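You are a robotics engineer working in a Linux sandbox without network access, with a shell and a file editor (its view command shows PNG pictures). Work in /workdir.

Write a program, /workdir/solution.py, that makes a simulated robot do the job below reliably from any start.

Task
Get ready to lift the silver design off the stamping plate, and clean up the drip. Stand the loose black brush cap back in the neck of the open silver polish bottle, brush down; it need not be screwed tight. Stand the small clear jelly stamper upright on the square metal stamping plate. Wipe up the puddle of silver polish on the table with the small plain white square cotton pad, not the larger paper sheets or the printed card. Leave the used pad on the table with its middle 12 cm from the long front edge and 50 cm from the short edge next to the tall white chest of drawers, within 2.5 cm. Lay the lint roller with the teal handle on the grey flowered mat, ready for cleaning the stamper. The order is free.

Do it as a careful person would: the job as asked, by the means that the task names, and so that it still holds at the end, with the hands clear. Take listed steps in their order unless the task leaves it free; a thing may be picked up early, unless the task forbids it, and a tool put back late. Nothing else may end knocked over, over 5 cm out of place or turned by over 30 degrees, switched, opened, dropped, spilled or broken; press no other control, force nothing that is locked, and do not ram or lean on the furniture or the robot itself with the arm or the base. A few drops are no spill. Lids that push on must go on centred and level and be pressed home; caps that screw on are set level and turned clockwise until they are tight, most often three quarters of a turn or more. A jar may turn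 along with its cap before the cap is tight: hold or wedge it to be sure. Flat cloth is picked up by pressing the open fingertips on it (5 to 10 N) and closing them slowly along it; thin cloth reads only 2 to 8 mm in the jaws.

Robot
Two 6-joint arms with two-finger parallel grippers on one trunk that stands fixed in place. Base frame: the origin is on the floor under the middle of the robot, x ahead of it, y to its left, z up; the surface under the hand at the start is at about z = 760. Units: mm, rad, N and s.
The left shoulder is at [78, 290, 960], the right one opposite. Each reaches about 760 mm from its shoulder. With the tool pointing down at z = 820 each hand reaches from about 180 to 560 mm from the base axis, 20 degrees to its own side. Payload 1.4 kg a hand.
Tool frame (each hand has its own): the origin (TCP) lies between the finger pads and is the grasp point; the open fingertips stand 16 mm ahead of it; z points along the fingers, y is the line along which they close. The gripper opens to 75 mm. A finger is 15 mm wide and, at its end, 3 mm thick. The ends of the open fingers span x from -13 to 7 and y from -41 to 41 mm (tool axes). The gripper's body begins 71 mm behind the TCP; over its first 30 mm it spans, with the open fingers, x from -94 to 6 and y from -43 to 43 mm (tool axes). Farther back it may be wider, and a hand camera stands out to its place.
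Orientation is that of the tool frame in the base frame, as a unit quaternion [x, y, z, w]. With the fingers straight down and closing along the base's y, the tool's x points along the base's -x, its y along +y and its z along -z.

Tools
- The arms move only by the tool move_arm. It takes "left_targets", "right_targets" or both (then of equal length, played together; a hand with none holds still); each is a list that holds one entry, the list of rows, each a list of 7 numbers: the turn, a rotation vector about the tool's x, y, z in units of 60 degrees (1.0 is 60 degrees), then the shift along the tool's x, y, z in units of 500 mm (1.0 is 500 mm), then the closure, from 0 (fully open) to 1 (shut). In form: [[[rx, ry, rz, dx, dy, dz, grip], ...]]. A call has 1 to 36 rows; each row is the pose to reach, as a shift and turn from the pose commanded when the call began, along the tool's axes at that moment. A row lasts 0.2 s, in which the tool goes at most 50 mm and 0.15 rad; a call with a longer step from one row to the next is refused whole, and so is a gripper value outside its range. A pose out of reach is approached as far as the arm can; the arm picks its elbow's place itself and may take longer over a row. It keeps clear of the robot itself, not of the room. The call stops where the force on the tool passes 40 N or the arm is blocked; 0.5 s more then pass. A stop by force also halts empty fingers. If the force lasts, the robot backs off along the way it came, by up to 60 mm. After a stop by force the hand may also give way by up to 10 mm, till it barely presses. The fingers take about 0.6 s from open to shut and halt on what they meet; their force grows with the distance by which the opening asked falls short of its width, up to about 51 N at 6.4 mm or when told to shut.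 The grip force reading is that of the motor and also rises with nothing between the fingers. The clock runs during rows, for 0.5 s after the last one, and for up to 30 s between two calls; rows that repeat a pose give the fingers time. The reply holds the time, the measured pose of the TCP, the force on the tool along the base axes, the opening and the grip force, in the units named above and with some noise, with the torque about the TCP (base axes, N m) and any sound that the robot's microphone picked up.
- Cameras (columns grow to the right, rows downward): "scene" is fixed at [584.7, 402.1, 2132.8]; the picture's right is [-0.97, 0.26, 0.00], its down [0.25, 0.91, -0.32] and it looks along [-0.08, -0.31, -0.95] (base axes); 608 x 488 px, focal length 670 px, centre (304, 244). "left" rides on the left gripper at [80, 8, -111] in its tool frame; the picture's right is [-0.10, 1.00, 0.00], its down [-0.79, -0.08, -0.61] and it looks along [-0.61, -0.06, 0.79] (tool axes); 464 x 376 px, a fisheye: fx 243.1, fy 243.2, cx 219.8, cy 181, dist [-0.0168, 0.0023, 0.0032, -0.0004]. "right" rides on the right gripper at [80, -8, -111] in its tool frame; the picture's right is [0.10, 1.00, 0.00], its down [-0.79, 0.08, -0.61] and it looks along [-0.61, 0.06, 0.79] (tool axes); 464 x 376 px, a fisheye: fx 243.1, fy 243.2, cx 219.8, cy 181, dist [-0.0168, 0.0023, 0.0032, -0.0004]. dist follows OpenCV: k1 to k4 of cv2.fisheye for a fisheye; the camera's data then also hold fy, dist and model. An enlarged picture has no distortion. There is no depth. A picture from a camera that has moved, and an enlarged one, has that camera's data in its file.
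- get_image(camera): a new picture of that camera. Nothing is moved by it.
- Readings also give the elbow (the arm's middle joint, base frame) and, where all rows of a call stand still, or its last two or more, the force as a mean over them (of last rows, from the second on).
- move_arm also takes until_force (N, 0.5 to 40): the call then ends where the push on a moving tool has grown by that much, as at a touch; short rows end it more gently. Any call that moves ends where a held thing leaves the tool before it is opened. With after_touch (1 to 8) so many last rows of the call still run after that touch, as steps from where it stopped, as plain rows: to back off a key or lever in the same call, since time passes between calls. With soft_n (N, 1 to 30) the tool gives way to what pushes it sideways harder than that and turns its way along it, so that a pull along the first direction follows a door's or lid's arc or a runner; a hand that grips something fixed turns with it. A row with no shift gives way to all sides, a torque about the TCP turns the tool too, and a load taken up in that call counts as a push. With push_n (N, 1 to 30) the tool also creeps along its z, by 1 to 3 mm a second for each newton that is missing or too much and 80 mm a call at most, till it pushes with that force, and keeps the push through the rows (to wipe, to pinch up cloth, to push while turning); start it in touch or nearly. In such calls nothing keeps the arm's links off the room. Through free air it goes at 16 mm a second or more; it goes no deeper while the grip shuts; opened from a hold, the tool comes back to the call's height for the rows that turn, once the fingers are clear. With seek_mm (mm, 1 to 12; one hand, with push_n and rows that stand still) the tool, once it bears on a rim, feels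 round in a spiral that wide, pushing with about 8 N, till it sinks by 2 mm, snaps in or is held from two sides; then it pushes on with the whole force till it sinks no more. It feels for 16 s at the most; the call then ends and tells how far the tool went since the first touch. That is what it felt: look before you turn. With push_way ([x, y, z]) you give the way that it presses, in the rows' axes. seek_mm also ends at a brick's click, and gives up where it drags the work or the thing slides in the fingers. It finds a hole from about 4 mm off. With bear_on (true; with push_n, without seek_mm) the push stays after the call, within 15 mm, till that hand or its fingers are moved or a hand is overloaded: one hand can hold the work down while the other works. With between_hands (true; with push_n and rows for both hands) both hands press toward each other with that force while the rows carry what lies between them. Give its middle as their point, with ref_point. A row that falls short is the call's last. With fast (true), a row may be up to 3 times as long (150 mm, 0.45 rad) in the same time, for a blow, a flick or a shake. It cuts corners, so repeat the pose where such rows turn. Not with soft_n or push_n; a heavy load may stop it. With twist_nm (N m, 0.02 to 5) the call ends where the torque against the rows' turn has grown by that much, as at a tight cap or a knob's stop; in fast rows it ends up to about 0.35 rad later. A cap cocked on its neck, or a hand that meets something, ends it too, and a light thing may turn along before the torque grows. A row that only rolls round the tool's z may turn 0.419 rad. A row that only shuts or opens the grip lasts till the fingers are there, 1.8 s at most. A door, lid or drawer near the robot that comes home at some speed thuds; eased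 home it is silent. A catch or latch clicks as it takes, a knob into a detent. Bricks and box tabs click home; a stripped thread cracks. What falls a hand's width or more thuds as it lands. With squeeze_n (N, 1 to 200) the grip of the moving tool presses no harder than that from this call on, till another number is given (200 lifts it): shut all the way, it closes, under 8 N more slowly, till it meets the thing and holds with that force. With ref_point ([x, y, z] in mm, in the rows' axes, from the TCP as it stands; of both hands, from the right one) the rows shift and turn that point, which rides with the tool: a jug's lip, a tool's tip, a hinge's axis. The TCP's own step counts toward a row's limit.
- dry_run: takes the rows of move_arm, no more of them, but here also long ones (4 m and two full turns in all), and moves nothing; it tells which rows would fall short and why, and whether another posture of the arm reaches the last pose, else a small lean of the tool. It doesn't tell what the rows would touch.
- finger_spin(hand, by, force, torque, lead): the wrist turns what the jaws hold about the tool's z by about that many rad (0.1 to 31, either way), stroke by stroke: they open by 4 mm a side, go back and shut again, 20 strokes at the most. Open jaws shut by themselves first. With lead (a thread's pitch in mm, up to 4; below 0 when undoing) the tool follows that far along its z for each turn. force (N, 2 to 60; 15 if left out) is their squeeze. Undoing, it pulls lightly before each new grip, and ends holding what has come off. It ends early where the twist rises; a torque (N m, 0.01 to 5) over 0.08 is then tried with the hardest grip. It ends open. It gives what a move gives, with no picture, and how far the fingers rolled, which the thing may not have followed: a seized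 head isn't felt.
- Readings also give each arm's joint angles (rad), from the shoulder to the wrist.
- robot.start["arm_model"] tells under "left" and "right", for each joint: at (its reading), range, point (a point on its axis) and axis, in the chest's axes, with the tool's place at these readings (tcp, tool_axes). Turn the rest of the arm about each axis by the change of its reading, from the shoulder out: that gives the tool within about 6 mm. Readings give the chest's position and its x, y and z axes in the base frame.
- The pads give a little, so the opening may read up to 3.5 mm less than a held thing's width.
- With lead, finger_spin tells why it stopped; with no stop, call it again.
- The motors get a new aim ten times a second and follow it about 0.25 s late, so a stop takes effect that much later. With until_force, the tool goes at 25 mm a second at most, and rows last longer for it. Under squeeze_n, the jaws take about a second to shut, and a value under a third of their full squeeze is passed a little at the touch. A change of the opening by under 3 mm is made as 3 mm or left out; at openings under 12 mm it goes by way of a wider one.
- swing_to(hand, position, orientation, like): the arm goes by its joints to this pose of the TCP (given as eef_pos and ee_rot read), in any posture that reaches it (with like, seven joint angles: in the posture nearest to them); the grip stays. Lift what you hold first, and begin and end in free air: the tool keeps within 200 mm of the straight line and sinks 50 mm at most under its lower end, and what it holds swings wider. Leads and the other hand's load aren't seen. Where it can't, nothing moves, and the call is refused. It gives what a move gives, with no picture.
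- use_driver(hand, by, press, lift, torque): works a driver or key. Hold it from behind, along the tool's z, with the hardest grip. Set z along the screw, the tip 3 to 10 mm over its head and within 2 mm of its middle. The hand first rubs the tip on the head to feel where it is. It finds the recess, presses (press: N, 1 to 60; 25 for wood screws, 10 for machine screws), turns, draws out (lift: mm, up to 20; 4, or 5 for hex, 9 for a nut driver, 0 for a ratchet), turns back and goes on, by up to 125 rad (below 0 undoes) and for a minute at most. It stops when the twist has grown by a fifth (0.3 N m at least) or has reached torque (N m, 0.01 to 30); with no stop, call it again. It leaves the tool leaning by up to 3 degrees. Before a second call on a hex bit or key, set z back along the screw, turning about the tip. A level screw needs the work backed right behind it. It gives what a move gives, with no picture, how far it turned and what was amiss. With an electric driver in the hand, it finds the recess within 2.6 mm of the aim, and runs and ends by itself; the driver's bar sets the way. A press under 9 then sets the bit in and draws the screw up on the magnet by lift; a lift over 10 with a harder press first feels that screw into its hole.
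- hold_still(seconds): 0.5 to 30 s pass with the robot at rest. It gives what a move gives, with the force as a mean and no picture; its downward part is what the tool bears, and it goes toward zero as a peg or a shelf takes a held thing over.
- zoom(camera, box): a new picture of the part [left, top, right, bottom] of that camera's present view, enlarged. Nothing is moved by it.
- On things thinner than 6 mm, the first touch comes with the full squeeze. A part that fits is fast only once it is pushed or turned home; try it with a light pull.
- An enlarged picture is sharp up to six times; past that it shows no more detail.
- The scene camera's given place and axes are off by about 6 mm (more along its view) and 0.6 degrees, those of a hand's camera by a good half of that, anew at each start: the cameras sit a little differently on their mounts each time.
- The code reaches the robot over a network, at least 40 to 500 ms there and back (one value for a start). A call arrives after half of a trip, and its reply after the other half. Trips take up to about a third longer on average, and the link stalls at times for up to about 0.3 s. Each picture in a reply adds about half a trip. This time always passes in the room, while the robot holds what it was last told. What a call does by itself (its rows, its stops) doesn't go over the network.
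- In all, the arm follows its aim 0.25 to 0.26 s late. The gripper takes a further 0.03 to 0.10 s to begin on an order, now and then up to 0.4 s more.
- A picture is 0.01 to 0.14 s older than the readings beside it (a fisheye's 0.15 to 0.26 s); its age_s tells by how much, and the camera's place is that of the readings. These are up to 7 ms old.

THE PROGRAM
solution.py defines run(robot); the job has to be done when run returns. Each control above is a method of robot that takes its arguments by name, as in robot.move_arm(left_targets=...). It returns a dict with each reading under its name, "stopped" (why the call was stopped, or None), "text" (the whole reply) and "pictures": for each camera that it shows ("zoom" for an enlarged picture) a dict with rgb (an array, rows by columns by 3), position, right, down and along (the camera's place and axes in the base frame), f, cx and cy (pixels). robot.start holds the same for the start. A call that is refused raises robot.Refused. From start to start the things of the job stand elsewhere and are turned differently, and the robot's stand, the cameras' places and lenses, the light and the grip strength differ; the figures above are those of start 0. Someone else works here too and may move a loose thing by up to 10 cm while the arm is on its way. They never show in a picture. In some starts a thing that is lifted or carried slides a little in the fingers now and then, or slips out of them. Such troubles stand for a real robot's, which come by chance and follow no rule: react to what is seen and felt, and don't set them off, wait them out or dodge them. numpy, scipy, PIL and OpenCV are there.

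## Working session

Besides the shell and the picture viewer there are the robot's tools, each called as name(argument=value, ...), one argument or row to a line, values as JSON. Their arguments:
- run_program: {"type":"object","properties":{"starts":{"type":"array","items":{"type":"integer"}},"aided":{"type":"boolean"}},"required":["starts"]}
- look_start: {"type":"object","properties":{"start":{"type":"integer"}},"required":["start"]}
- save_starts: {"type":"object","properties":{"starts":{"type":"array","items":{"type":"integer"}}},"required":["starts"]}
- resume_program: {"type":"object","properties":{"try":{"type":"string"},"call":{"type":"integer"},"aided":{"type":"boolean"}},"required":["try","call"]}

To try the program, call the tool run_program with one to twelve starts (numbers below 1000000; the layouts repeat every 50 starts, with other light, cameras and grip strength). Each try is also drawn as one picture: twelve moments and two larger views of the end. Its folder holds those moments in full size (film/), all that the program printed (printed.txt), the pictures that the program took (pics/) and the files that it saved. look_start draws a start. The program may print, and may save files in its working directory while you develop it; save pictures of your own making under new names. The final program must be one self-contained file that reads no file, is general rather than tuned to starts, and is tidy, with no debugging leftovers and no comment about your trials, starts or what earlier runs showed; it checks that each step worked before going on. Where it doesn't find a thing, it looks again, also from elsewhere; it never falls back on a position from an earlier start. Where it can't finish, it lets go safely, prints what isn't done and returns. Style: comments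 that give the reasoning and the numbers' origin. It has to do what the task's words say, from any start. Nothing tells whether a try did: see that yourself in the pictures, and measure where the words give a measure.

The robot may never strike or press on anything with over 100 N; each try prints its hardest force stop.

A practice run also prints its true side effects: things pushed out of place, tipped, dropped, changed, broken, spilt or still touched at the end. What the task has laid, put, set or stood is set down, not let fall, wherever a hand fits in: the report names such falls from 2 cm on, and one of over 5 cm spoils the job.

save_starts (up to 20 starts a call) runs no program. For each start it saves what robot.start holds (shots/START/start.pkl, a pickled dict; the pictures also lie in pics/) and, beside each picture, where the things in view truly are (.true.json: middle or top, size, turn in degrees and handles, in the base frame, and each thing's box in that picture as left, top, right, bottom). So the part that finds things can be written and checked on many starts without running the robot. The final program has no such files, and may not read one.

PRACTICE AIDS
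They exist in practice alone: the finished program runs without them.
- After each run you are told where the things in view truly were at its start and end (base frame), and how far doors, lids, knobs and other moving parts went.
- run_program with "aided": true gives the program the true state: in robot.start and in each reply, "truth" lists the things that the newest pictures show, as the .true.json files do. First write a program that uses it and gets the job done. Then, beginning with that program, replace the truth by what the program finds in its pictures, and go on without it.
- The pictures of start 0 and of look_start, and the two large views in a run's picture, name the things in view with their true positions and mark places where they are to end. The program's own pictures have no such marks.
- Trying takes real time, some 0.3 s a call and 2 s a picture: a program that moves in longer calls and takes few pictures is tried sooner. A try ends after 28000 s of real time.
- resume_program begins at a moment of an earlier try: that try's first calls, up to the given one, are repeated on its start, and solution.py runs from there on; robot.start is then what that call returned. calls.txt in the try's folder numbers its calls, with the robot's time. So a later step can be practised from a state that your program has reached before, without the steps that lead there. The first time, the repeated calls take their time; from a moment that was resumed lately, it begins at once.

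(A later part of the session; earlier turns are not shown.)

```bash
cd /workdir && cat dev.py exp1.py tools.py show.py feas.py
```

```text
"""development helpers: build, record and replay"""
import glob,pickle,os,json,numpy as np
from PIL import Image
def source(): return ''.join(open(f).read() for f in sorted(glob.glob('/workdir/src/*.py')))
def load():
    import types,sys
    open('/tmp/built_%d.py'%os.getpid(),'w').write(source())
    m=types.ModuleType('main');exec(compile(source(),'/tmp/built_%d.py'%os.getpid(),'exec'),m.__dict__);return m
def strip(r):
    r=dict(r);r['pictures']={k:{a:b for a,b in v.items() if a!='rgb'} for k,v in r.get('pictures',{}).items()};return r
class Rec:
    def __init__(s,robot):
        if 'scene' not in robot.start.get('pictures',{}) or 'left' not in robot.start['pictures']:
            st=dict(robot.hold_still(seconds=.5));st['pictures']={c:robot.get_image(camera=c)['pictures'][c] for c in ('scene','left','right')};robot.start=st
        s.r=robot;s.start=robot.start;s.Refused=robot.Refused;s.f=open('calls.pkl','wb');pickle.dump(('start',{},strip(robot.start)),s.f);s.n=0;s.last=robot.start
    def __getattr__(s,name):
        def call(**kw):
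            r=getattr(s.r,name)(**kw);s.n+=1;s.last=r;pickle.dump((name,kw,strip(r)),s.f);s.f.flush();return r
        return call
def calls(run):
    out=[];f=open(f'/workdir/runs/{run}/calls.pkl','rb')
    while True:
        try: out.append(pickle.load(f))
        except EOFError: return out
_idx={}
def index(run,C):
    if run not in _idx:
        fs=sorted((f for f in os.listdir(f'/workdir/runs/{run}/pics') if f.endswith('.png') and f[0].isdigit()),key=lambda f:int(f.split('_')[0]))
        nums=sorted({int(f.split('_')[0]) for f in fs})
        ns=[n for n,c in enumerate(C) if c[2]['pictures']]
        _idx[run]=dict(zip(ns,nums))
    return _idx[run]
def reply(run,n,C=None):
    C=C or calls(run);r=dict(C[n][2]);i=index(run,C)
    r['pictures']={k:dict(v,rgb=np.array(Image.open(f'/workdir/runs/{run}/pics/{i[n]:03d}_{k}.png').convert('RGB'))) for k,v in r['pictures'].items()};return r
def rgb(run,n,C=None): return list(reply(run,n,C)['pictures'].values())[0]['rgb']
class End(BaseException): pass
class Replay:
    class Refused(Exception): pass
    def __init__(s,run): s.run=run;s.C=calls(run);s.n=0;s.start=s.last=reply(run,0,s.C)
    def __getattr__(s,name):
        def call(**kw):
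            s.n+=1
            if s.n>=len(s.C) or s.C[s.n][0]!=name: raise End(s.n,name)
            s.last=reply(s.run,s.n,s.C);return s.last
        return call
def things(r):
    T={}
    for o in r['truth']:
        if o['name']=='polish brush cap' and 'polish brush cap' in T and o['tilt']<30: continue
        T[o['name']]=o
    return T
def keep(tag,view,**extra):
    with open('views.pkl','ab') as f: pickle.dump((tag,dict(view.__dict__),extra),f)
def views(run,M):
    out=[];f=open(f'/workdir/runs/{run}/views.pkl','rb')
    while True:
        try: t,d,e=pickle.load(f)
        except EOFError: return out
        v=M.View.__new__(M.View);v.__dict__.update(d);v.tag=t;v.extra=e;out.append(v)
import sys; sys.path.insert(0,'/workdir')
import dev; M=dev.load(); globals().update({k:v for k,v in M.__dict__.items() if not k.startswith('__')})
np.set_printoptions(precision=1,suppress=True,linewidth=170)
def setup(robot):
    arms={h:Arm(robot,h) for h in ('left','right')}
    for a in arms.values():
        a.park=a.inverse(np.array([130,-490*a.sign,1010.]),leaning(-1.22*a.sign,0.))[0]
        a.swing([a.inverse(np.array([300,-470*a.sign,1000.]),leaning(-.6*a.sign,0.))[0]])
        if not a.find_fingers(): print('NO FINGERS')
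        a.swing([a.park])
    sc=SceneCamera(robot);mat=Mat(sc)
    for a in arms.values(): a.mat=mat
    T=dev.things(robot.start);m=np.array(T['flowered work mat']['centre'])
    W=lambda p: mat.centre+turn(2,mat.yaw)@(np.array(p,float)-m)
    for v in mat.views: dev.keep('mat',v,centre=mat.centre,yaw=mat.yaw,T=T)
    dev.keep('scene',sc.picture())
    for v in sc.cover(corners(mat.centre+[-280,50,0],(170,480)),.9): dev.keep('front',v)
    return arms,sc,mat,T,m,W
def calib(a,mat,spots=((-130,90,900,.25,0),(-60,60,880,.55,1.5),(-60,60,880,.55,-1.5),(-30,40,880,.75,0)),looks={}):
    for dx,dy,z,lean,roll in spots:
        p=mat.centre*[1,1,0]+[dx,-a.sign*dy,z];az=np.arctan2(*(p-a.shoulder)[1::-1])
        q,sp=a.solve(p,leaning(az,lean)@turn(2,roll))
        if sp<3: continue
        a.swing([q]);p0=a.pose()[0];v=a.locate()
        if v is None: print('calib failed');continue
        dev.keep('calib',v)
        for k,c in looks.items():
            pts=np.array([at_height(c,761),at_height(c,815)])
            if a.camera().inset(pts).min()>25: dev.keep(k,a.enlarged(pts,22),at=c)
def xyz(x,z): return np.stack([x[...,0],x[...,1],z+0*x[...,0]],-1)
def cap_lines(top,axis,eye): return [arc(top,axis,7.9,eye,.9,5.38,21),arc(top+32*axis,axis,8,eye,-1.3,1.3,17)]+flanks(top,top+32*axis,8,eye)
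def fit(view,lines,x,reach,step):
    E=Edges(view,3);x,s=search(lambda x:E.score(lines(x)),x,reach,step)
    E=Edges(view,1.3);return search(lambda x:E.score(lines(x)),x,step,np.array(step)/2,2)
def run(robot):
    robot=dev.Rec(robot)
    arms,sc,mat,T,m,W=setup(robot)
    import feas
    bot=W(T['silver stamping polish']['centre']);st=W(T['jelly stamper']['centre'])
    b=heading(np.radians(25)+mat.yaw);mouth=W(m+[-7,-15,9])-b*-2.5
    obs=feas.obstacles(mat.centre,bot,st);obs2=feas.obstacles(mat.centre,None,st).tolist()+[(bot[0],bot[1],14,793)]
    for a in arms.values():
        calib(a,mat,looks=dict(bottle=bot,stamper=st));a.swing([a.park])
    best=(np.inf,)
    for a in arms.values():
        pitch,roll,s=combinations(np.radians(np.arange(40,62,2.)),np.radians(np.arange(-20,21,2.5)),[16.,20.,24.])
        R=grasp_axes(b,-UP,pitch,roll)
        corner=np.array([6.5,0,15.5]);drop=8-1.5-11*np.abs(np.sin(roll))
        p=mouth-s[:,None]*b-R@corner+(drop/np.cos(roll))[:,None]*(np.cos(pitch)[:,None]*R[...,0]+np.sin(pitch)[:,None]*R[...,2])
        c1=strain(a,p,R,28,obs,45)+(roll/.35)**2+((pitch-.95)/.5)**2
        for i in np.argsort(c1)[:150]:
            if not np.isfinite(c1[i]): break
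            yaw=np.radians(np.arange(0,360,3.));R2=grasp_axes(-UP,heading(0.),np.full(len(yaw),pitch[i]),yaw)
            held=R[i].T@(mouth-p[i]);p2=at_height(bot,797)-R2@held
            c=c1[i]+strain(a,p2,R2,24,obs2,0,lift=55);j=c.argmin()
            if c[j]<best[0]: best=(c[j],a,p[i],R[i],p2[j],R2[j],held,np.degrees([pitch[i],roll[i],yaw[j]]),s[i],c1[i])
    print(best[0],best[1].side,best[6:])
    _,a,p,R,p2,R2,held=best[:7]
    def settle(p,R,within,tries=6):
        out=[]
        for k in range(tries+1):
            ok=a.locate();h,A=a.pose();miss=max(np.linalg.norm(h-p),40*np.linalg.norm(rotvec(A@R.T)));out.append(miss if ok else -miss)
            if miss<within or k==tries: return np.array(out)
            a.shift(p,R)
    a.swing([a.solve(drawn_back(a,p,R,130),R)[0],a.solve(drawn_back(a,p,R,40),R)[0]],opening=28)
    print('pre',settle(drawn_back(a,p,R,40),R,2));v=a.enlarged(np.array([mouth-35*b,mouth+30*b]),14);dev.keep('lying',v)
    top=mouth-32*b;x,s=fit(v,lambda x:cap_lines(xyz(x,770),heading(x[...,2]),v.C),[*top[:2],np.radians(25)],[6,6,.2],[1,1,.04]);print('cap',x[:2]-top[:2],np.degrees(x[2]),s)
    p=p+xyz(x,770)-top;top=xyz(x,770);b=heading(x[2]);mouth=top+32*b
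    a.shift(p+8*UP,R);print('near',settle(p+8*UP,R,1.5))
    a.shift(p,R);print('at',settle(p,R,1),a.pose()[0]-p,a.reply[a.side+'_contact_force'])
    pp,RR=a.pose();htop=RR.T@(top-pp);axis=RR.T@b;h=[*htop,np.arctan2(-axis[0],axis[2])];h[1]=0;print('held',htop,np.degrees(h[3]))
    print('w',a.jaws(0,squeeze_n=20))
    print(a.shift(drawn_back(a,p,R,80),R),a.width())
    ax=lambda t:np.stack([-np.sin(t),0*t,np.cos(t)],-1)
    def look(tag,extra=()):
        pp,RR=a.pose();v=a.enlarged(np.array([pp+RR@h[:3],pp+RR@(h[:3]+61*ax(np.array(h[3]))),*extra]),22);dev.keep(tag,v,pose=(pp,RR),h=h)
        u=v.placed(*a.mount);x,s=fit(u,lambda x:cap_lines(x[...,:3],ax(x[...,3]),u.C),h,[3,.5,3,.1],[.75,.5,.75,.025])
        print(tag,x[:3],round(np.degrees(x[3]),1),'tip',x[:3]+61*ax(x[3]),round(s,2));return v,x
    look('lifted')
    a.swing([a.solve(p2+110*UP,R2)[0],a.solve(p2+60*UP,R2)[0]],step=25)
    def target(z):
        A=spin(np.cross(R2@ax(h[3]),-UP))@R2;return at_height(bot,z)-A@(h[:3]+61*ax(h[3])),A
    h=np.array(h);p3,R3=target(830)
    print('hover',settle(p3-5*unit(R3[:,2]*[1,1,0]),R3,2))
    v,h=look('hover',[at_height(bot,790)])
    x,s=fit(v,lambda x:[arc(xyz(x,808),UP,r,v.C) for r in (4.25,5.8)],bot[:2],[3,3],[.3,.3]);print('neck',x-bot[:2],s);bot=x
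    for z,within in ((818,1),(812,.7),(805,1),(795,1.2),(784,.7),(777,1),(770,1.5)):
        p3,R3=target(z);r=a.shift(p3,R3);miss=settle(p3,R3,within,3);pp,RR=a.pose()
        print(z,r,miss,pp+RR@(h[:3]+61*ax(h[3]))-at_height(bot,z),a.reply[a.side+'_contact_force']);look(str(z),[at_height(bot,780)])
    a.jaws(26);look('open',[at_height(bot,780)])
    print(a.shift(p3+45*UP,R3));a.locate();dev.keep('after',a.enlarged(np.array([at_height(bot,761),at_height(bot,830)]),20),at=bot)
    a.swing([a.solve(p2+110*UP,R2)[0],a.park]);sc.picture()
    print([(t['name'],t['centre'],t['tilt']) for t in robot.last['truth'] if 'cap' in t['name'] or 'silver' in t['name']])
import json,pickle,numpy as np,cv2
from PIL import Image
def truth(s):
    return json.load(open(f'shots/{s}/pics/000_scene.true.json'))['things']
def start(s):
    return pickle.load(open(f'shots/{s}/start.pkl','rb'))
def grid(ims,cols):
    h=max(i.shape[0] for i in ims);w=max(i.shape[1] for i in ims)
    rows=(len(ims)+cols-1)//cols
    out=np.zeros((rows*h,cols*w,3),np.uint8)
    for k,i in enumerate(ims):
        if i.ndim==2: i=np.dstack([i]*3)
        out[(k//cols)*h:(k//cols)*h+i.shape[0],(k%cols)*w:(k%cols)*w+i.shape[1]]=i
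    return out
def save(p,a): Image.fromarray(np.ascontiguousarray(a)).save(p)

def plot(series,w=600,h=200,title=''):
    """series: list of y arrays or (x,y)"""
    im=np.full((h,w,3),255,np.uint8);S=[(np.arange(len(s)),np.array(s,float)) if not isinstance(s,tuple) else s for s in series]
    xs=np.concatenate([s[0] for s in S]);ys=np.concatenate([s[1] for s in S]);x0,x1,y0,y1=np.nanmin(xs),np.nanmax(xs),np.nanmin(ys),np.nanmax(ys)
    for (x,y),c in zip(S,[(0,0,0),(255,0,0),(0,160,0),(0,0,255),(255,128,0),(160,0,160)]):
        k=np.isfinite(y);P=np.stack([5+(x[k]-x0)/(x1-x0+1e-9)*(w-10),h-5-(y[k]-y0)/(y1-y0+1e-9)*(h-20)],1)
        cv2.polylines(im,[np.int32(P*16)],False,c,1,cv2.LINE_AA,4)
    cv2.putText(im,f'{title} y {y0:.3g}..{y1:.3g}',(3,11),0,.4,(0,0,0),1);cv2.rectangle(im,(0,0),(w-1,h-1),(180,180,180));return im

def draw(view,lines,im=None,col=(255,0,0),scale=2):
    im=cv2.resize(view.rgb,None,fx=scale,fy=scale,interpolation=cv2.INTER_CUBIC) if im is None else im
    for l in lines:
        for u in (view.pixels(l).reshape(-1,2)+.5)*scale-.5:
            if np.abs(u).max()<5000: cv2.circle(im,tuple(int(x) for x in np.round(u*16)),16,col,-1,cv2.LINE_AA,4)
    return im
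def mk(M,d):
    v=M.View.__new__(M.View);v.__dict__.update(d);return v
def bright(im,g=.6): return np.uint8(255*(im/255.)**g)
tile=grid
import os
if os.path.exists('/workdir/v/a.png') and os.getcwd()=='/workdir': os.remove('/workdir/v/a.png')
from tools import *
import dev,sys,re;M=dev.load()
ims=[];size=int(sys.argv[2]);cols=int(sys.argv[3])
for run in sys.argv[4:]:
    for v in dev.views(run,M):
        if re.fullmatch(sys.argv[1],v.tag):
            im=cv2.resize(bright(v.rgb,.8),(size,size*v.rgb.shape[0]//v.rgb.shape[1]),interpolation=cv2.INTER_AREA);cv2.putText(im,run.split('start')[1]+' '+v.tag,(3,14),0,.45,(255,255,0));ims.append(im)
print(len(ims));save('v/a.png',tile(ims,cols))
from lib import *
from tools import *
def hand_balls(h,w):
    out=[]
    # fingers: (z, x from, thickness)
    for z,x0,t in ((14.5,-8,3),(8,-13,4),(0,-19,5),(-10,-26,7),(-20,-34,11),(-32,-47,16),(-45,-62,22),(-57,-85,27)):
        r=t/2
        for x in np.linspace(6-min(r,5),x0+min(r,5),max(2,int((6-x0)/max(t,6))+1)):
            for s in (1,-1): out.append((x,s*(w/2+r),z,r,0))
    for x in np.linspace(-4,-87,5):
        for y in np.linspace(-1,1,5)*max(38,w/2+18): out.append((x,y,-72,11,1));out.append((x,y*.8,-86,11,1))
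    for z in (-110,-135,-165,-200): out.append((-44,0,z,34 if z>-150 else 40,1))
    y=-8.5*SIGN[h]
    for x in np.arange(-10,80,10): out.append((x,y,-123,6,2))
    out.append((87,y,-121,18,2))
    return np.array(out)
def obstacles(m,bot,st):
    o=[(m[0]+a,m[1]+b,17,796) for a,b in ((-115,115),(-108,170),(-48,175),(-98,255),(-93,315),(-38,255),(-33,315))]
    o+=[(m[0]+a,m[1]+b,14,829) for a,b in ((-93,-255),(-83,-315),(-23,-260),(-13,-315),(-78,-380))]
    if bot is not None: o+=[(bot[0],bot[1],14,795),(bot[0],bot[1],7,808)]
    if st is not None: o+=[(st[0],st[1],17,820)]
    return np.array(o,float)
def clear(h,p,R,w,obs):
    B=hand_balls(h,w);P=p[:,None]+np.einsum('nij,kj->nki',R,B[:,:3]);r=B[:,3]
    tab=P[...,2]-r-761
    tip=tab[:,B[:,2]>5].min(1);tab=(tab+np.maximum(0,(B[:,2]+60)/6))[:,B[:,2]<=5].min(1)
    d=np.full(len(p),99.)
    for x,y,rr,top in obs:
        a=np.maximum(np.hypot(P[...,0]-x,P[...,1]-y)-rr,0);b=np.maximum(P[...,2]-top,0)
        d=np.minimum(d,(np.hypot(a,b)-r).min(1))
    return tip,tab,d
def layouts():
  for s in range(30):
    T={}
    for c in ['scene','left','right']:
        for o in json.load(open(f'shots/{s}/pics/000_{c}.true.json'))['things']: T[o['name']]=o
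    yield s,np.array(T['flowered work mat']['centre']),np.array(T['silver stamping polish']['centre']),np.array(T['jelly stamper']['centre'])
def frames(b,u,th,ps):
    # b brush dir, u = "down" side perpendicular; tool z = cos th * b + sin th * u'
    v=np.cross(b,u);up=np.cos(ps)[:,None]*u+np.sin(ps)[:,None]*v
    z=np.cos(th)[:,None]*b+np.abs(np.sin(th))[:,None]*up
    x=np.sign(th)[:,None]*(np.abs(np.sin(th))[:,None]*b-np.cos(th)[:,None]*up)
    return np.stack([x,np.cross(z,x),z],-1)
if __name__=='__main__':
  b=np.array([np.cos(np.radians(25)),np.sin(np.radians(25)),0])
  for s,m,bot,st in layouts():
    cap=np.array([m[0]-7,m[1]-15,770])-b*16
    obs=obstacles(m,bot,st);line=f'{s:2d} {m[:2].astype(int)} bot {(bot-m)[:2].astype(int)} '
    for h in ('right','left'):
        th,ps=[a.ravel() for a in np.meshgrid(np.radians(np.r_[-160:-19:4,20:161:4]),np.radians(np.arange(-40,41,5)))]
        R=frames(b,np.array([0,0,-1.]),th,ps)
        G=np.array([0,0,9.]);p=cap-R@G
        tip,_,_=clear(h,p,R,22,obs[:0]);G=G+np.maximum(0,1-tip)[:,None]/(-R[:,2,2:3])*[0,0,1];p=cap-np.einsum('nij,nj->ni',R,G)
        q,sl=ik(h,p,R);tip,tab,d=clear(h,p,R,28,obs)
        ok=(sl>2)&(margin(q)>.06)&(tab>6)&(d>5)&(G[:,2]<14)
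        res={}
        for t in np.unique(th[ok]):
            ya=np.radians(np.arange(0,360,5.));R2=frames(np.array([0,0,-1.]),np.array([1.,0,0]),np.full(len(ya),t),ya)
            k=ok&(th==t);g=G[k].min(0)
            p2=np.array([bot[0],bot[1],815])-R2@g;q2,s2=ik(h,p2,R2);q3,s3=ik(h,p2+[0,0,40],R2)
            _,tab2,d2=clear(h,p2,R2,28,obstacles(m,None,st))
            ok2=(s2>2)&(s3>2)&(margin(q2)>.06)&(margin(q3)>.06)&(tab2>6)&(d2>5)
            res[int(round(np.degrees(t)))]=(np.degrees(np.abs(ps[k]).min()),ok2.sum())
        good=[f'{t}/{int(round(v[0]))}:{v[1]}' for t,v in res.items() if v[1]]
        ks=sorted(res)
        line+=f' | {h[0]} pick {ks[:1]+ks[-1:]} n{len(ks)} ins '+' '.join(good[::max(1,len(good)//3)])
    print(line)
```

```bash
cd /workdir && cat exp2.py exp3.py t9.py t10.py t11.py; ls runs; cat runs/019_start8/printed.txt | head -60
```

```text
from exp1 import *
def run(robot):
    robot=dev.Rec(robot)
    arms,sc,mat,T,m,W=setup(robot)
    a=arms['right'];calib(a,mat)
    pad=W(m+[-248,-150,0]);pud=W(m+[-245,0,0]);A=m[0]<570
    op=20;tip=np.array([0,0,15.5]) if A else np.array([6.5,0,15.5]);lean=0. if A else .4
    R=leaning(1.2,lean)
    def P(p,h): return at_height(p,762+h)-R@tip
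    def st(tag,r=None):
        p,B=a.pose();print(tag,r and r[:60],p+B@tip-pud,a.width(),a.reply['right_contact_force'],a.reply['time']);dev.keep('w'+tag,a.enlarged(np.array([at_height(p+B@tip,760)]),100))
    def land(p):
        a.swing([a.solve(P(p,100),R)[0],a.solve(P(p,25),R)[0]],opening=op);print('loc',a.locate() is not None);a.shift(P(p,8),R);a.shift(P(p,4),R);a.play([a.aim]*8,push_n=3)
    def drag(to,step=10,f=3):
        p,B=a.aim;h,C=a.pose();d=(pud+[*to,0]-h-C@tip)*[1,1,0];n=int(np.linalg.norm(d)//step)+1
        return a.play([(p+d*i/n,B) for i in range(1,n+1)],push_n=f)
    def lift():
        p,B=a.aim;a.play([(p+[0,0,z],B) for z in (15,30,45,60)]);a.swing([a.inverse(*a.aim)[0]])
    def measure(tag):
        here=a.pose()[0];lift();a.swing([a.solve(at_height(here,900),R)[0],a.park])
        for v in sc.cover(corners(pud+[-25,-110,0],(70,170)),.5): dev.keep('m'+tag,v)
        p=W(dev.things(robot.last)['cotton pad']['centre']);print(tag,p-pud);return p
    land(pad)
    for to in ([-65,-70],[-65,60],[-65,68],[5,68],[10,62],[10,62]): drag(to)
    st('start');land(measure('0'));st('landed')
    for k in range(1,7):
        st('go',drag([10-k*10.5,62-k*52],(1 if k==1 else 5) if A else 2))
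    land(measure('1'));st('go',drag([-58,-275],.3));measure('2')
from exp1 import *
def run(robot):
    robot=dev.Rec(robot)
    a=Arm(robot,'right');a.park=a.inverse(np.array([130,-490,1010.]),leaning(-1.22,0.))[0];a.closure=1-30/75
    sc=SceneCamera(robot);mat=Mat(sc);a.mat=mat
    dev.keep('mat',mat.views[0],centre=mat.centre)
    pud=mat.centre+[-245,0,0];R=leaning(.1,0.);tip=np.array([0,0,15.5])
    def P(p,h): return at_height(p,762+h)-R@tip
    def st(tag,r=None):
        p,B=a.pose();print(tag,r and r[:60],p+B@tip-pud,a.width(),a.reply['right_contact_force'],a.reply['time']);dev.keep('w'+tag,a.enlarged(np.array([at_height(p+B@tip,760)]),100))
    def land(p):
        a.swing([a.solve(P(p,100),R)[0],a.solve(P(p,25),R)[0]]);a.shift(P(p,8),R);a.shift(P(p,4),R);a.play([a.aim]*8,push_n=3)
    def drag(to,step=10,f=3):
        p,B=a.aim;h,C=a.pose();d=(pud+[*to,0]-h-C@tip)*[1,1,0];n=int(np.linalg.norm(d)//step)+1
        return a.play([(p+d*i/n,B) for i in range(1,n+1)],push_n=f)
    def lift():
        p,B=a.aim;a.play([(p+[0,0,z],B) for z in (15,30,45,60)]);a.swing([a.inverse(*a.aim)[0]])
    def measure(tag):
        here=a.pose()[0];lift();a.swing([a.solve(at_height(here,900),R)[0],a.park])
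        for v in sc.cover(corners(pud+[-25,-110,0],(70,170)),.5): dev.keep('m'+tag,v)
        p=np.array(dev.things(robot.last)['cotton pad']['centre'])-[548,0,761]+mat.centre;print(tag,p-pud);return p
    a.swing([a.solve(P(pud+[30,-100,0],100),R)[0]]);print(a.locate() is not None)
    land(pud+[-55,-271,0]);drag([0,-265]);drag([0,-260]);st('a')
    for y in (-200,-150,-100,-50): st('go',drag([2,y],1.5))
    drag([2,-120]);land(measure('1'));drag([2,-50]);st('go',drag([2,10],1.5));drag([2,-100]);measure('2')
from tools import *
import dev,sys;M=dev.load()
ims=[]
for run in sys.argv[1:]:
    V=dev.views(run,M);c=V[0].extra['centre']
    for tag in list(dict.fromkeys(v.tag for v in V if v.tag[0]=='m' and v.tag not in('mat','m0'))):
        pts=M.grid(M.at_height(c,760)+[-270,-110,0],(75,200),.6)
        im=M.mosaic([v for v in V if v.tag==tag],pts);im=np.clip((im-np.median(im))*2+128,0,255).astype(np.uint8)
        cv2.putText(im,run[4:]+tag,(3,14),0,.45,(255,255,0));ims.append(im)
save('v/a.png',tile(ims,2))
from tools import *
import dev,sys,glob;M=dev.load()
ims=[]
for run in ('019_start8','016_start1','016_start4','019_start27'):
    V=dev.views(run,M);c=V[0].extra['centre']
    top=M.top_view([v for v in V if v.tag=='front'],c+[-270,50,-1],(190,500),1.45);ims.append(bright(top.rgb,.8))
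save('v/a.png',tile(ims,2))
from tools import *
import dev,sys,glob,time;M=dev.load();globals().update({k:v for k,v in M.__dict__.items() if not k.startswith('__')})
np.set_printoptions(precision=2,suppress=True,linewidth=170)
acc={}
for run in ('019_start8','016_start1','016_start4','019_start27'):
    V=dev.views(run,M);c=V[0].extra['centre']
    top=top_view([v for v in V if v.tag=='mat'],c,(190,280),.4);E=Edges(top,1.2)
    for name,d in (('grey',(-115,115)),('white',(-108,170)),('black',(-48,175))):
        x,s=search(lambda x:E.score([arc(np.c_[x,0*x[:,0]+762],UP,15.8,top.C)]),c[:2]+d,[3,3],[.4,.4],1)
        rs=np.arange(8,19,.25);p=np.array([E.score([arc(at_height(x,762),UP,r,top.C)]) for r in rs]);acc.setdefault(name,[]).append(p);print(run,name,x-c[:2]-d,s)
for k,v in acc.items(): print(k,{float(r):round(float(a),2) for r,a in zip(rs,np.mean(v,0)) if a>.3})
003_start2
004_start2
005_start2
006_start0
006_start1
006_start2
006_start3
006_start4
006_start5
007_start1
008_start1
009_start4
010_start1
010_start4
011_start1
012_start1
012_start4
013_start1
014_start1
015_start1
015_start4
016_start1
016_start4
017_start1
017_start4
018_start1
018_start4
019_start27
019_start8
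020_start27
020_start8
021_start27
021_start8
022_start27
022_start8
023_start27
023_start8
024_start8
025_start8
loc False [0. 0. 0.]
1 [ -1.9 -34.    0. ]
2 [  4.1 -18.    0. ]
3 [-1. -3.  0.]
hard None [295.9  -7.5 777.9] 34.4 [-3.6, -5.2, 22.9] 265.2
hard [  6.2 -56.    0. ]
4 [5. 0. 0.]
```

View /workdir/start0/pics/000_scene.png

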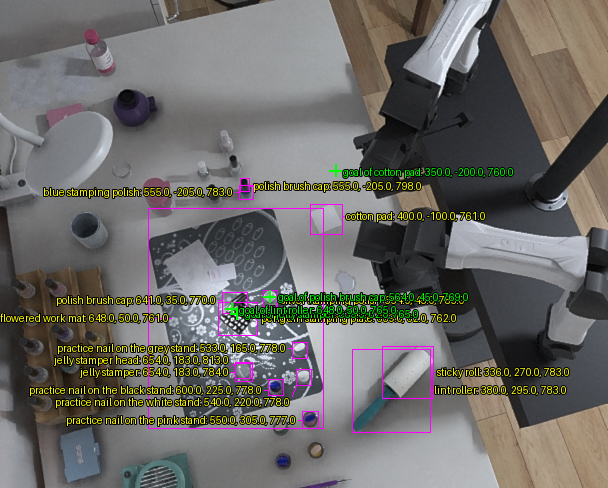

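```bash
cd /workdir && cat > exp4.py <<'EOF'
from exp1 import *
def run(robot):
    robot=dev.Rec(robot)
    arms={h:Arm(robot,h) for h in ('left','right')}
    for a in arms.values():
        a.park=a.inverse(np.array([130,-490*a.sign,1010.]),leaning(-1.22*a.sign,0.))[0]
        a.swing([a.inverse(np.array([300,-470*a.sign,1000.]),leaning(-.6*a.sign,0.))[0]])
        if not a.find_fingers(): print('NO FINGERS')
        a.swing([a.park])
    sc=SceneCamera(robot);mat=Mat(sc)
    for a in arms.values(): a.mat=mat
    T=dev.things(robot.start);T.update(dev.things(robot.last));dev.keep('scene',sc.picture());T.update(dev.things(robot.last))
    m=np.array(T['flowered work mat']['centre'])
    W=lambda p: mat.centre+turn(2,mat.yaw)@(np.array(p,float)-m)
    for v in mat.views: dev.keep('mat',v,centre=mat.centre,yaw=mat.yaw,T=T)
    for v in sc.cover(corners(mat.centre+[-130,40,0],(320,500)),.9): dev.keep('wide',v)
    a=arms['right'];calib(a,mat)
    a.swing([a.park]);a.reply=robot.hold_still(seconds=.5);dev.keep('edge',a.picture())
    a.swing([a.solve(np.array([260,-470,1000.]),leaning(-1.57,0.))[0]]);a.reply=robot.hold_still(seconds=.5);dev.keep('edge',a.picture())
    pad=W(m+[-248,-150,0])
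    for z in (900,820):
        a.swing([a.solve(at_height(pad,z),leaning(-.96,0.))[0]],opening=24);ok=a.locate();print(ok is not None,end=' ');dev.keep('padfull',a.picture());dev.keep('pad',a.enlarged(corners(pad,(40,40))),at=pad)
    a.swing([a.solve(at_height(pad,950),leaning(-.96,0.))[0],a.park])
    a=arms['left'];calib(a,mat)
    if 'lint roller' not in T: return
    r=W(T['lint roller']['centre']);yaw=np.radians(T['lint roller']['yaw']) if 'yaw' in T['lint roller'] else 0.
    p=at_height(r-20*heading(yaw),860)
    Q=[a.solve(p,leaning(yaw+k*np.pi,0.))[0] for k in (0,1)];Q=[q for q in Q if (q>LOW).all() and (q<HIGH).all()]
    for q in Q[:1]:
        a.swing([a.solve(p+80*UP,a.forward(q)[1])[0],q]);ok=a.locate();print(ok is not None,end=' ');dev.keep('roller',a.picture(),at=r,yaw=yaw)
EOF
echo "import sys; sys.path.insert(0,'/workdir')
from exp4 import run" > solution.py
python - <<'EOF'
import json,numpy as np
for s in range(30):
    T={}
    for c in ['scene','left','right']:
        for o in json.load(open(f'shots/{s}/pics/000_{c}.true.json'))['things']: T[o['name']]=o
    m=np.array(T['flowered work mat']['centre'])
    r=T.get('lint roller')
    if s==0: print(r)
    print(s,m[:2].astype(int),'bot',(np.array(T['silver stamping polish']['centre'])-m)[:2].astype(int),'st',(np.array(T['jelly stamper']['centre'])-m)[:2].astype(int),'roller',r and (np.array(r['centre'])[:2].astype(int),round(r.get('yaw',r.get('turn',0)))))
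EOF
```

```text
{'name': 'lint roller', 'centre': [380.0, 295.0, 783.0], 'size': [213.0, 32.0, 24.0], 'yaw': -150.0, 'tilt': 0, 'foot_top_z': [771.0, 795.0], 'box': [375, 123, 397, 207]}
0 [648  50] bot [-84  -5] st [  6 133] roller (array([380, 295]), -150)
1 [598  50] bot [-92 -12] st [ 14 183] roller (array([381, 378]), -129)
2 [648   0] bot [-76 -12] st [ 14 178] roller (array([353, 170]), -140)
3 [648 100] bot [-79  30] st [-28 102] roller (array([293, 361]), -61)
4 [598   0] bot [ -68 -147] st [122 177] roller (array([358, 186]), 73)
5 [598 100] bot [-58 -81] st [ 77 139] roller (array([316, 223]), -168)
6 [598  50] bot [-82  10] st [ -3 104] roller (array([353, 393]), -154)
7 [648  50] bot [ -68 -178] st [  6 117] roller (array([296, 218]), 125)
8 [548   0] bot [-66  77] st [103  59] roller (array([268, 289]), 38)
9 [598  50] bot [-101   14] st [35 89] roller (array([339, 461]), 3)
10 [598 100] bot [ -55 -140] st [51 83] roller (array([240, 258]), -63)
11 [598 100] bot [-125  -99] st [ 89 154] roller (array([274, 499]), -155)
12 [598 100] bot [-124 -115] st [ 26 181] roller (array([307, 294]), -42)
13 [598  50] bot [-100 -172] st [ 65 107] roller (array([345, 330]), -165)
14 [648   0] bot [-120  -65] st [ 93 185] roller (array([367, 227]), 35)
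15 [648   0] bot [-116    2] st [  4 117] roller (array([385, 185]), 93)
16 [598 100] bot [-105 -154] st [112 143] roller (array([290, 498]), -41)
17 [548   0] bot [-132   58] st [ 60 142] roller (array([331, 212]), 76)
18 [648  50] bot [-100 -131] st [ 6 92] roller (array([422, 379]), 78)
19 [598   0] bot [ -67 -102] st [-59 105] roller (array([331, 259]), 119)
20 [598 100] bot [-109  -61] st [87 68] roller (array([363, 298]), -134)
21 [598  50] bot [-95 -12] st [ 47 107] roller (array([262, 261]), -50)
22 [598 100] bot [-113   52] st [ 57 154] roller (array([362, 355]), -33)
23 [548 100] bot [ -45 -132] st [ -3 106] roller (array([314, 434]), -60)
24 [598 100] bot [-105  -92] st [50 95] roller (array([280, 494]), 147)
25 [598   0] bot [-49 -90] st [-70  65] roller (array([404, 277]), 77)
26 [648  50] bot [ -58 -144] st [ 66 151] roller (array([382, 189]), -149)
27 [598   0] bot [-95  -7] st [109  96] roller (array([403, 368]), 113)
28 [548 100] bot [-121 -150] st [ 60 129] roller (array([296, 246]), 140)
29 [598  50] bot [ -98 -180] st [107 137] roller (array([411, 400]), 91)
```

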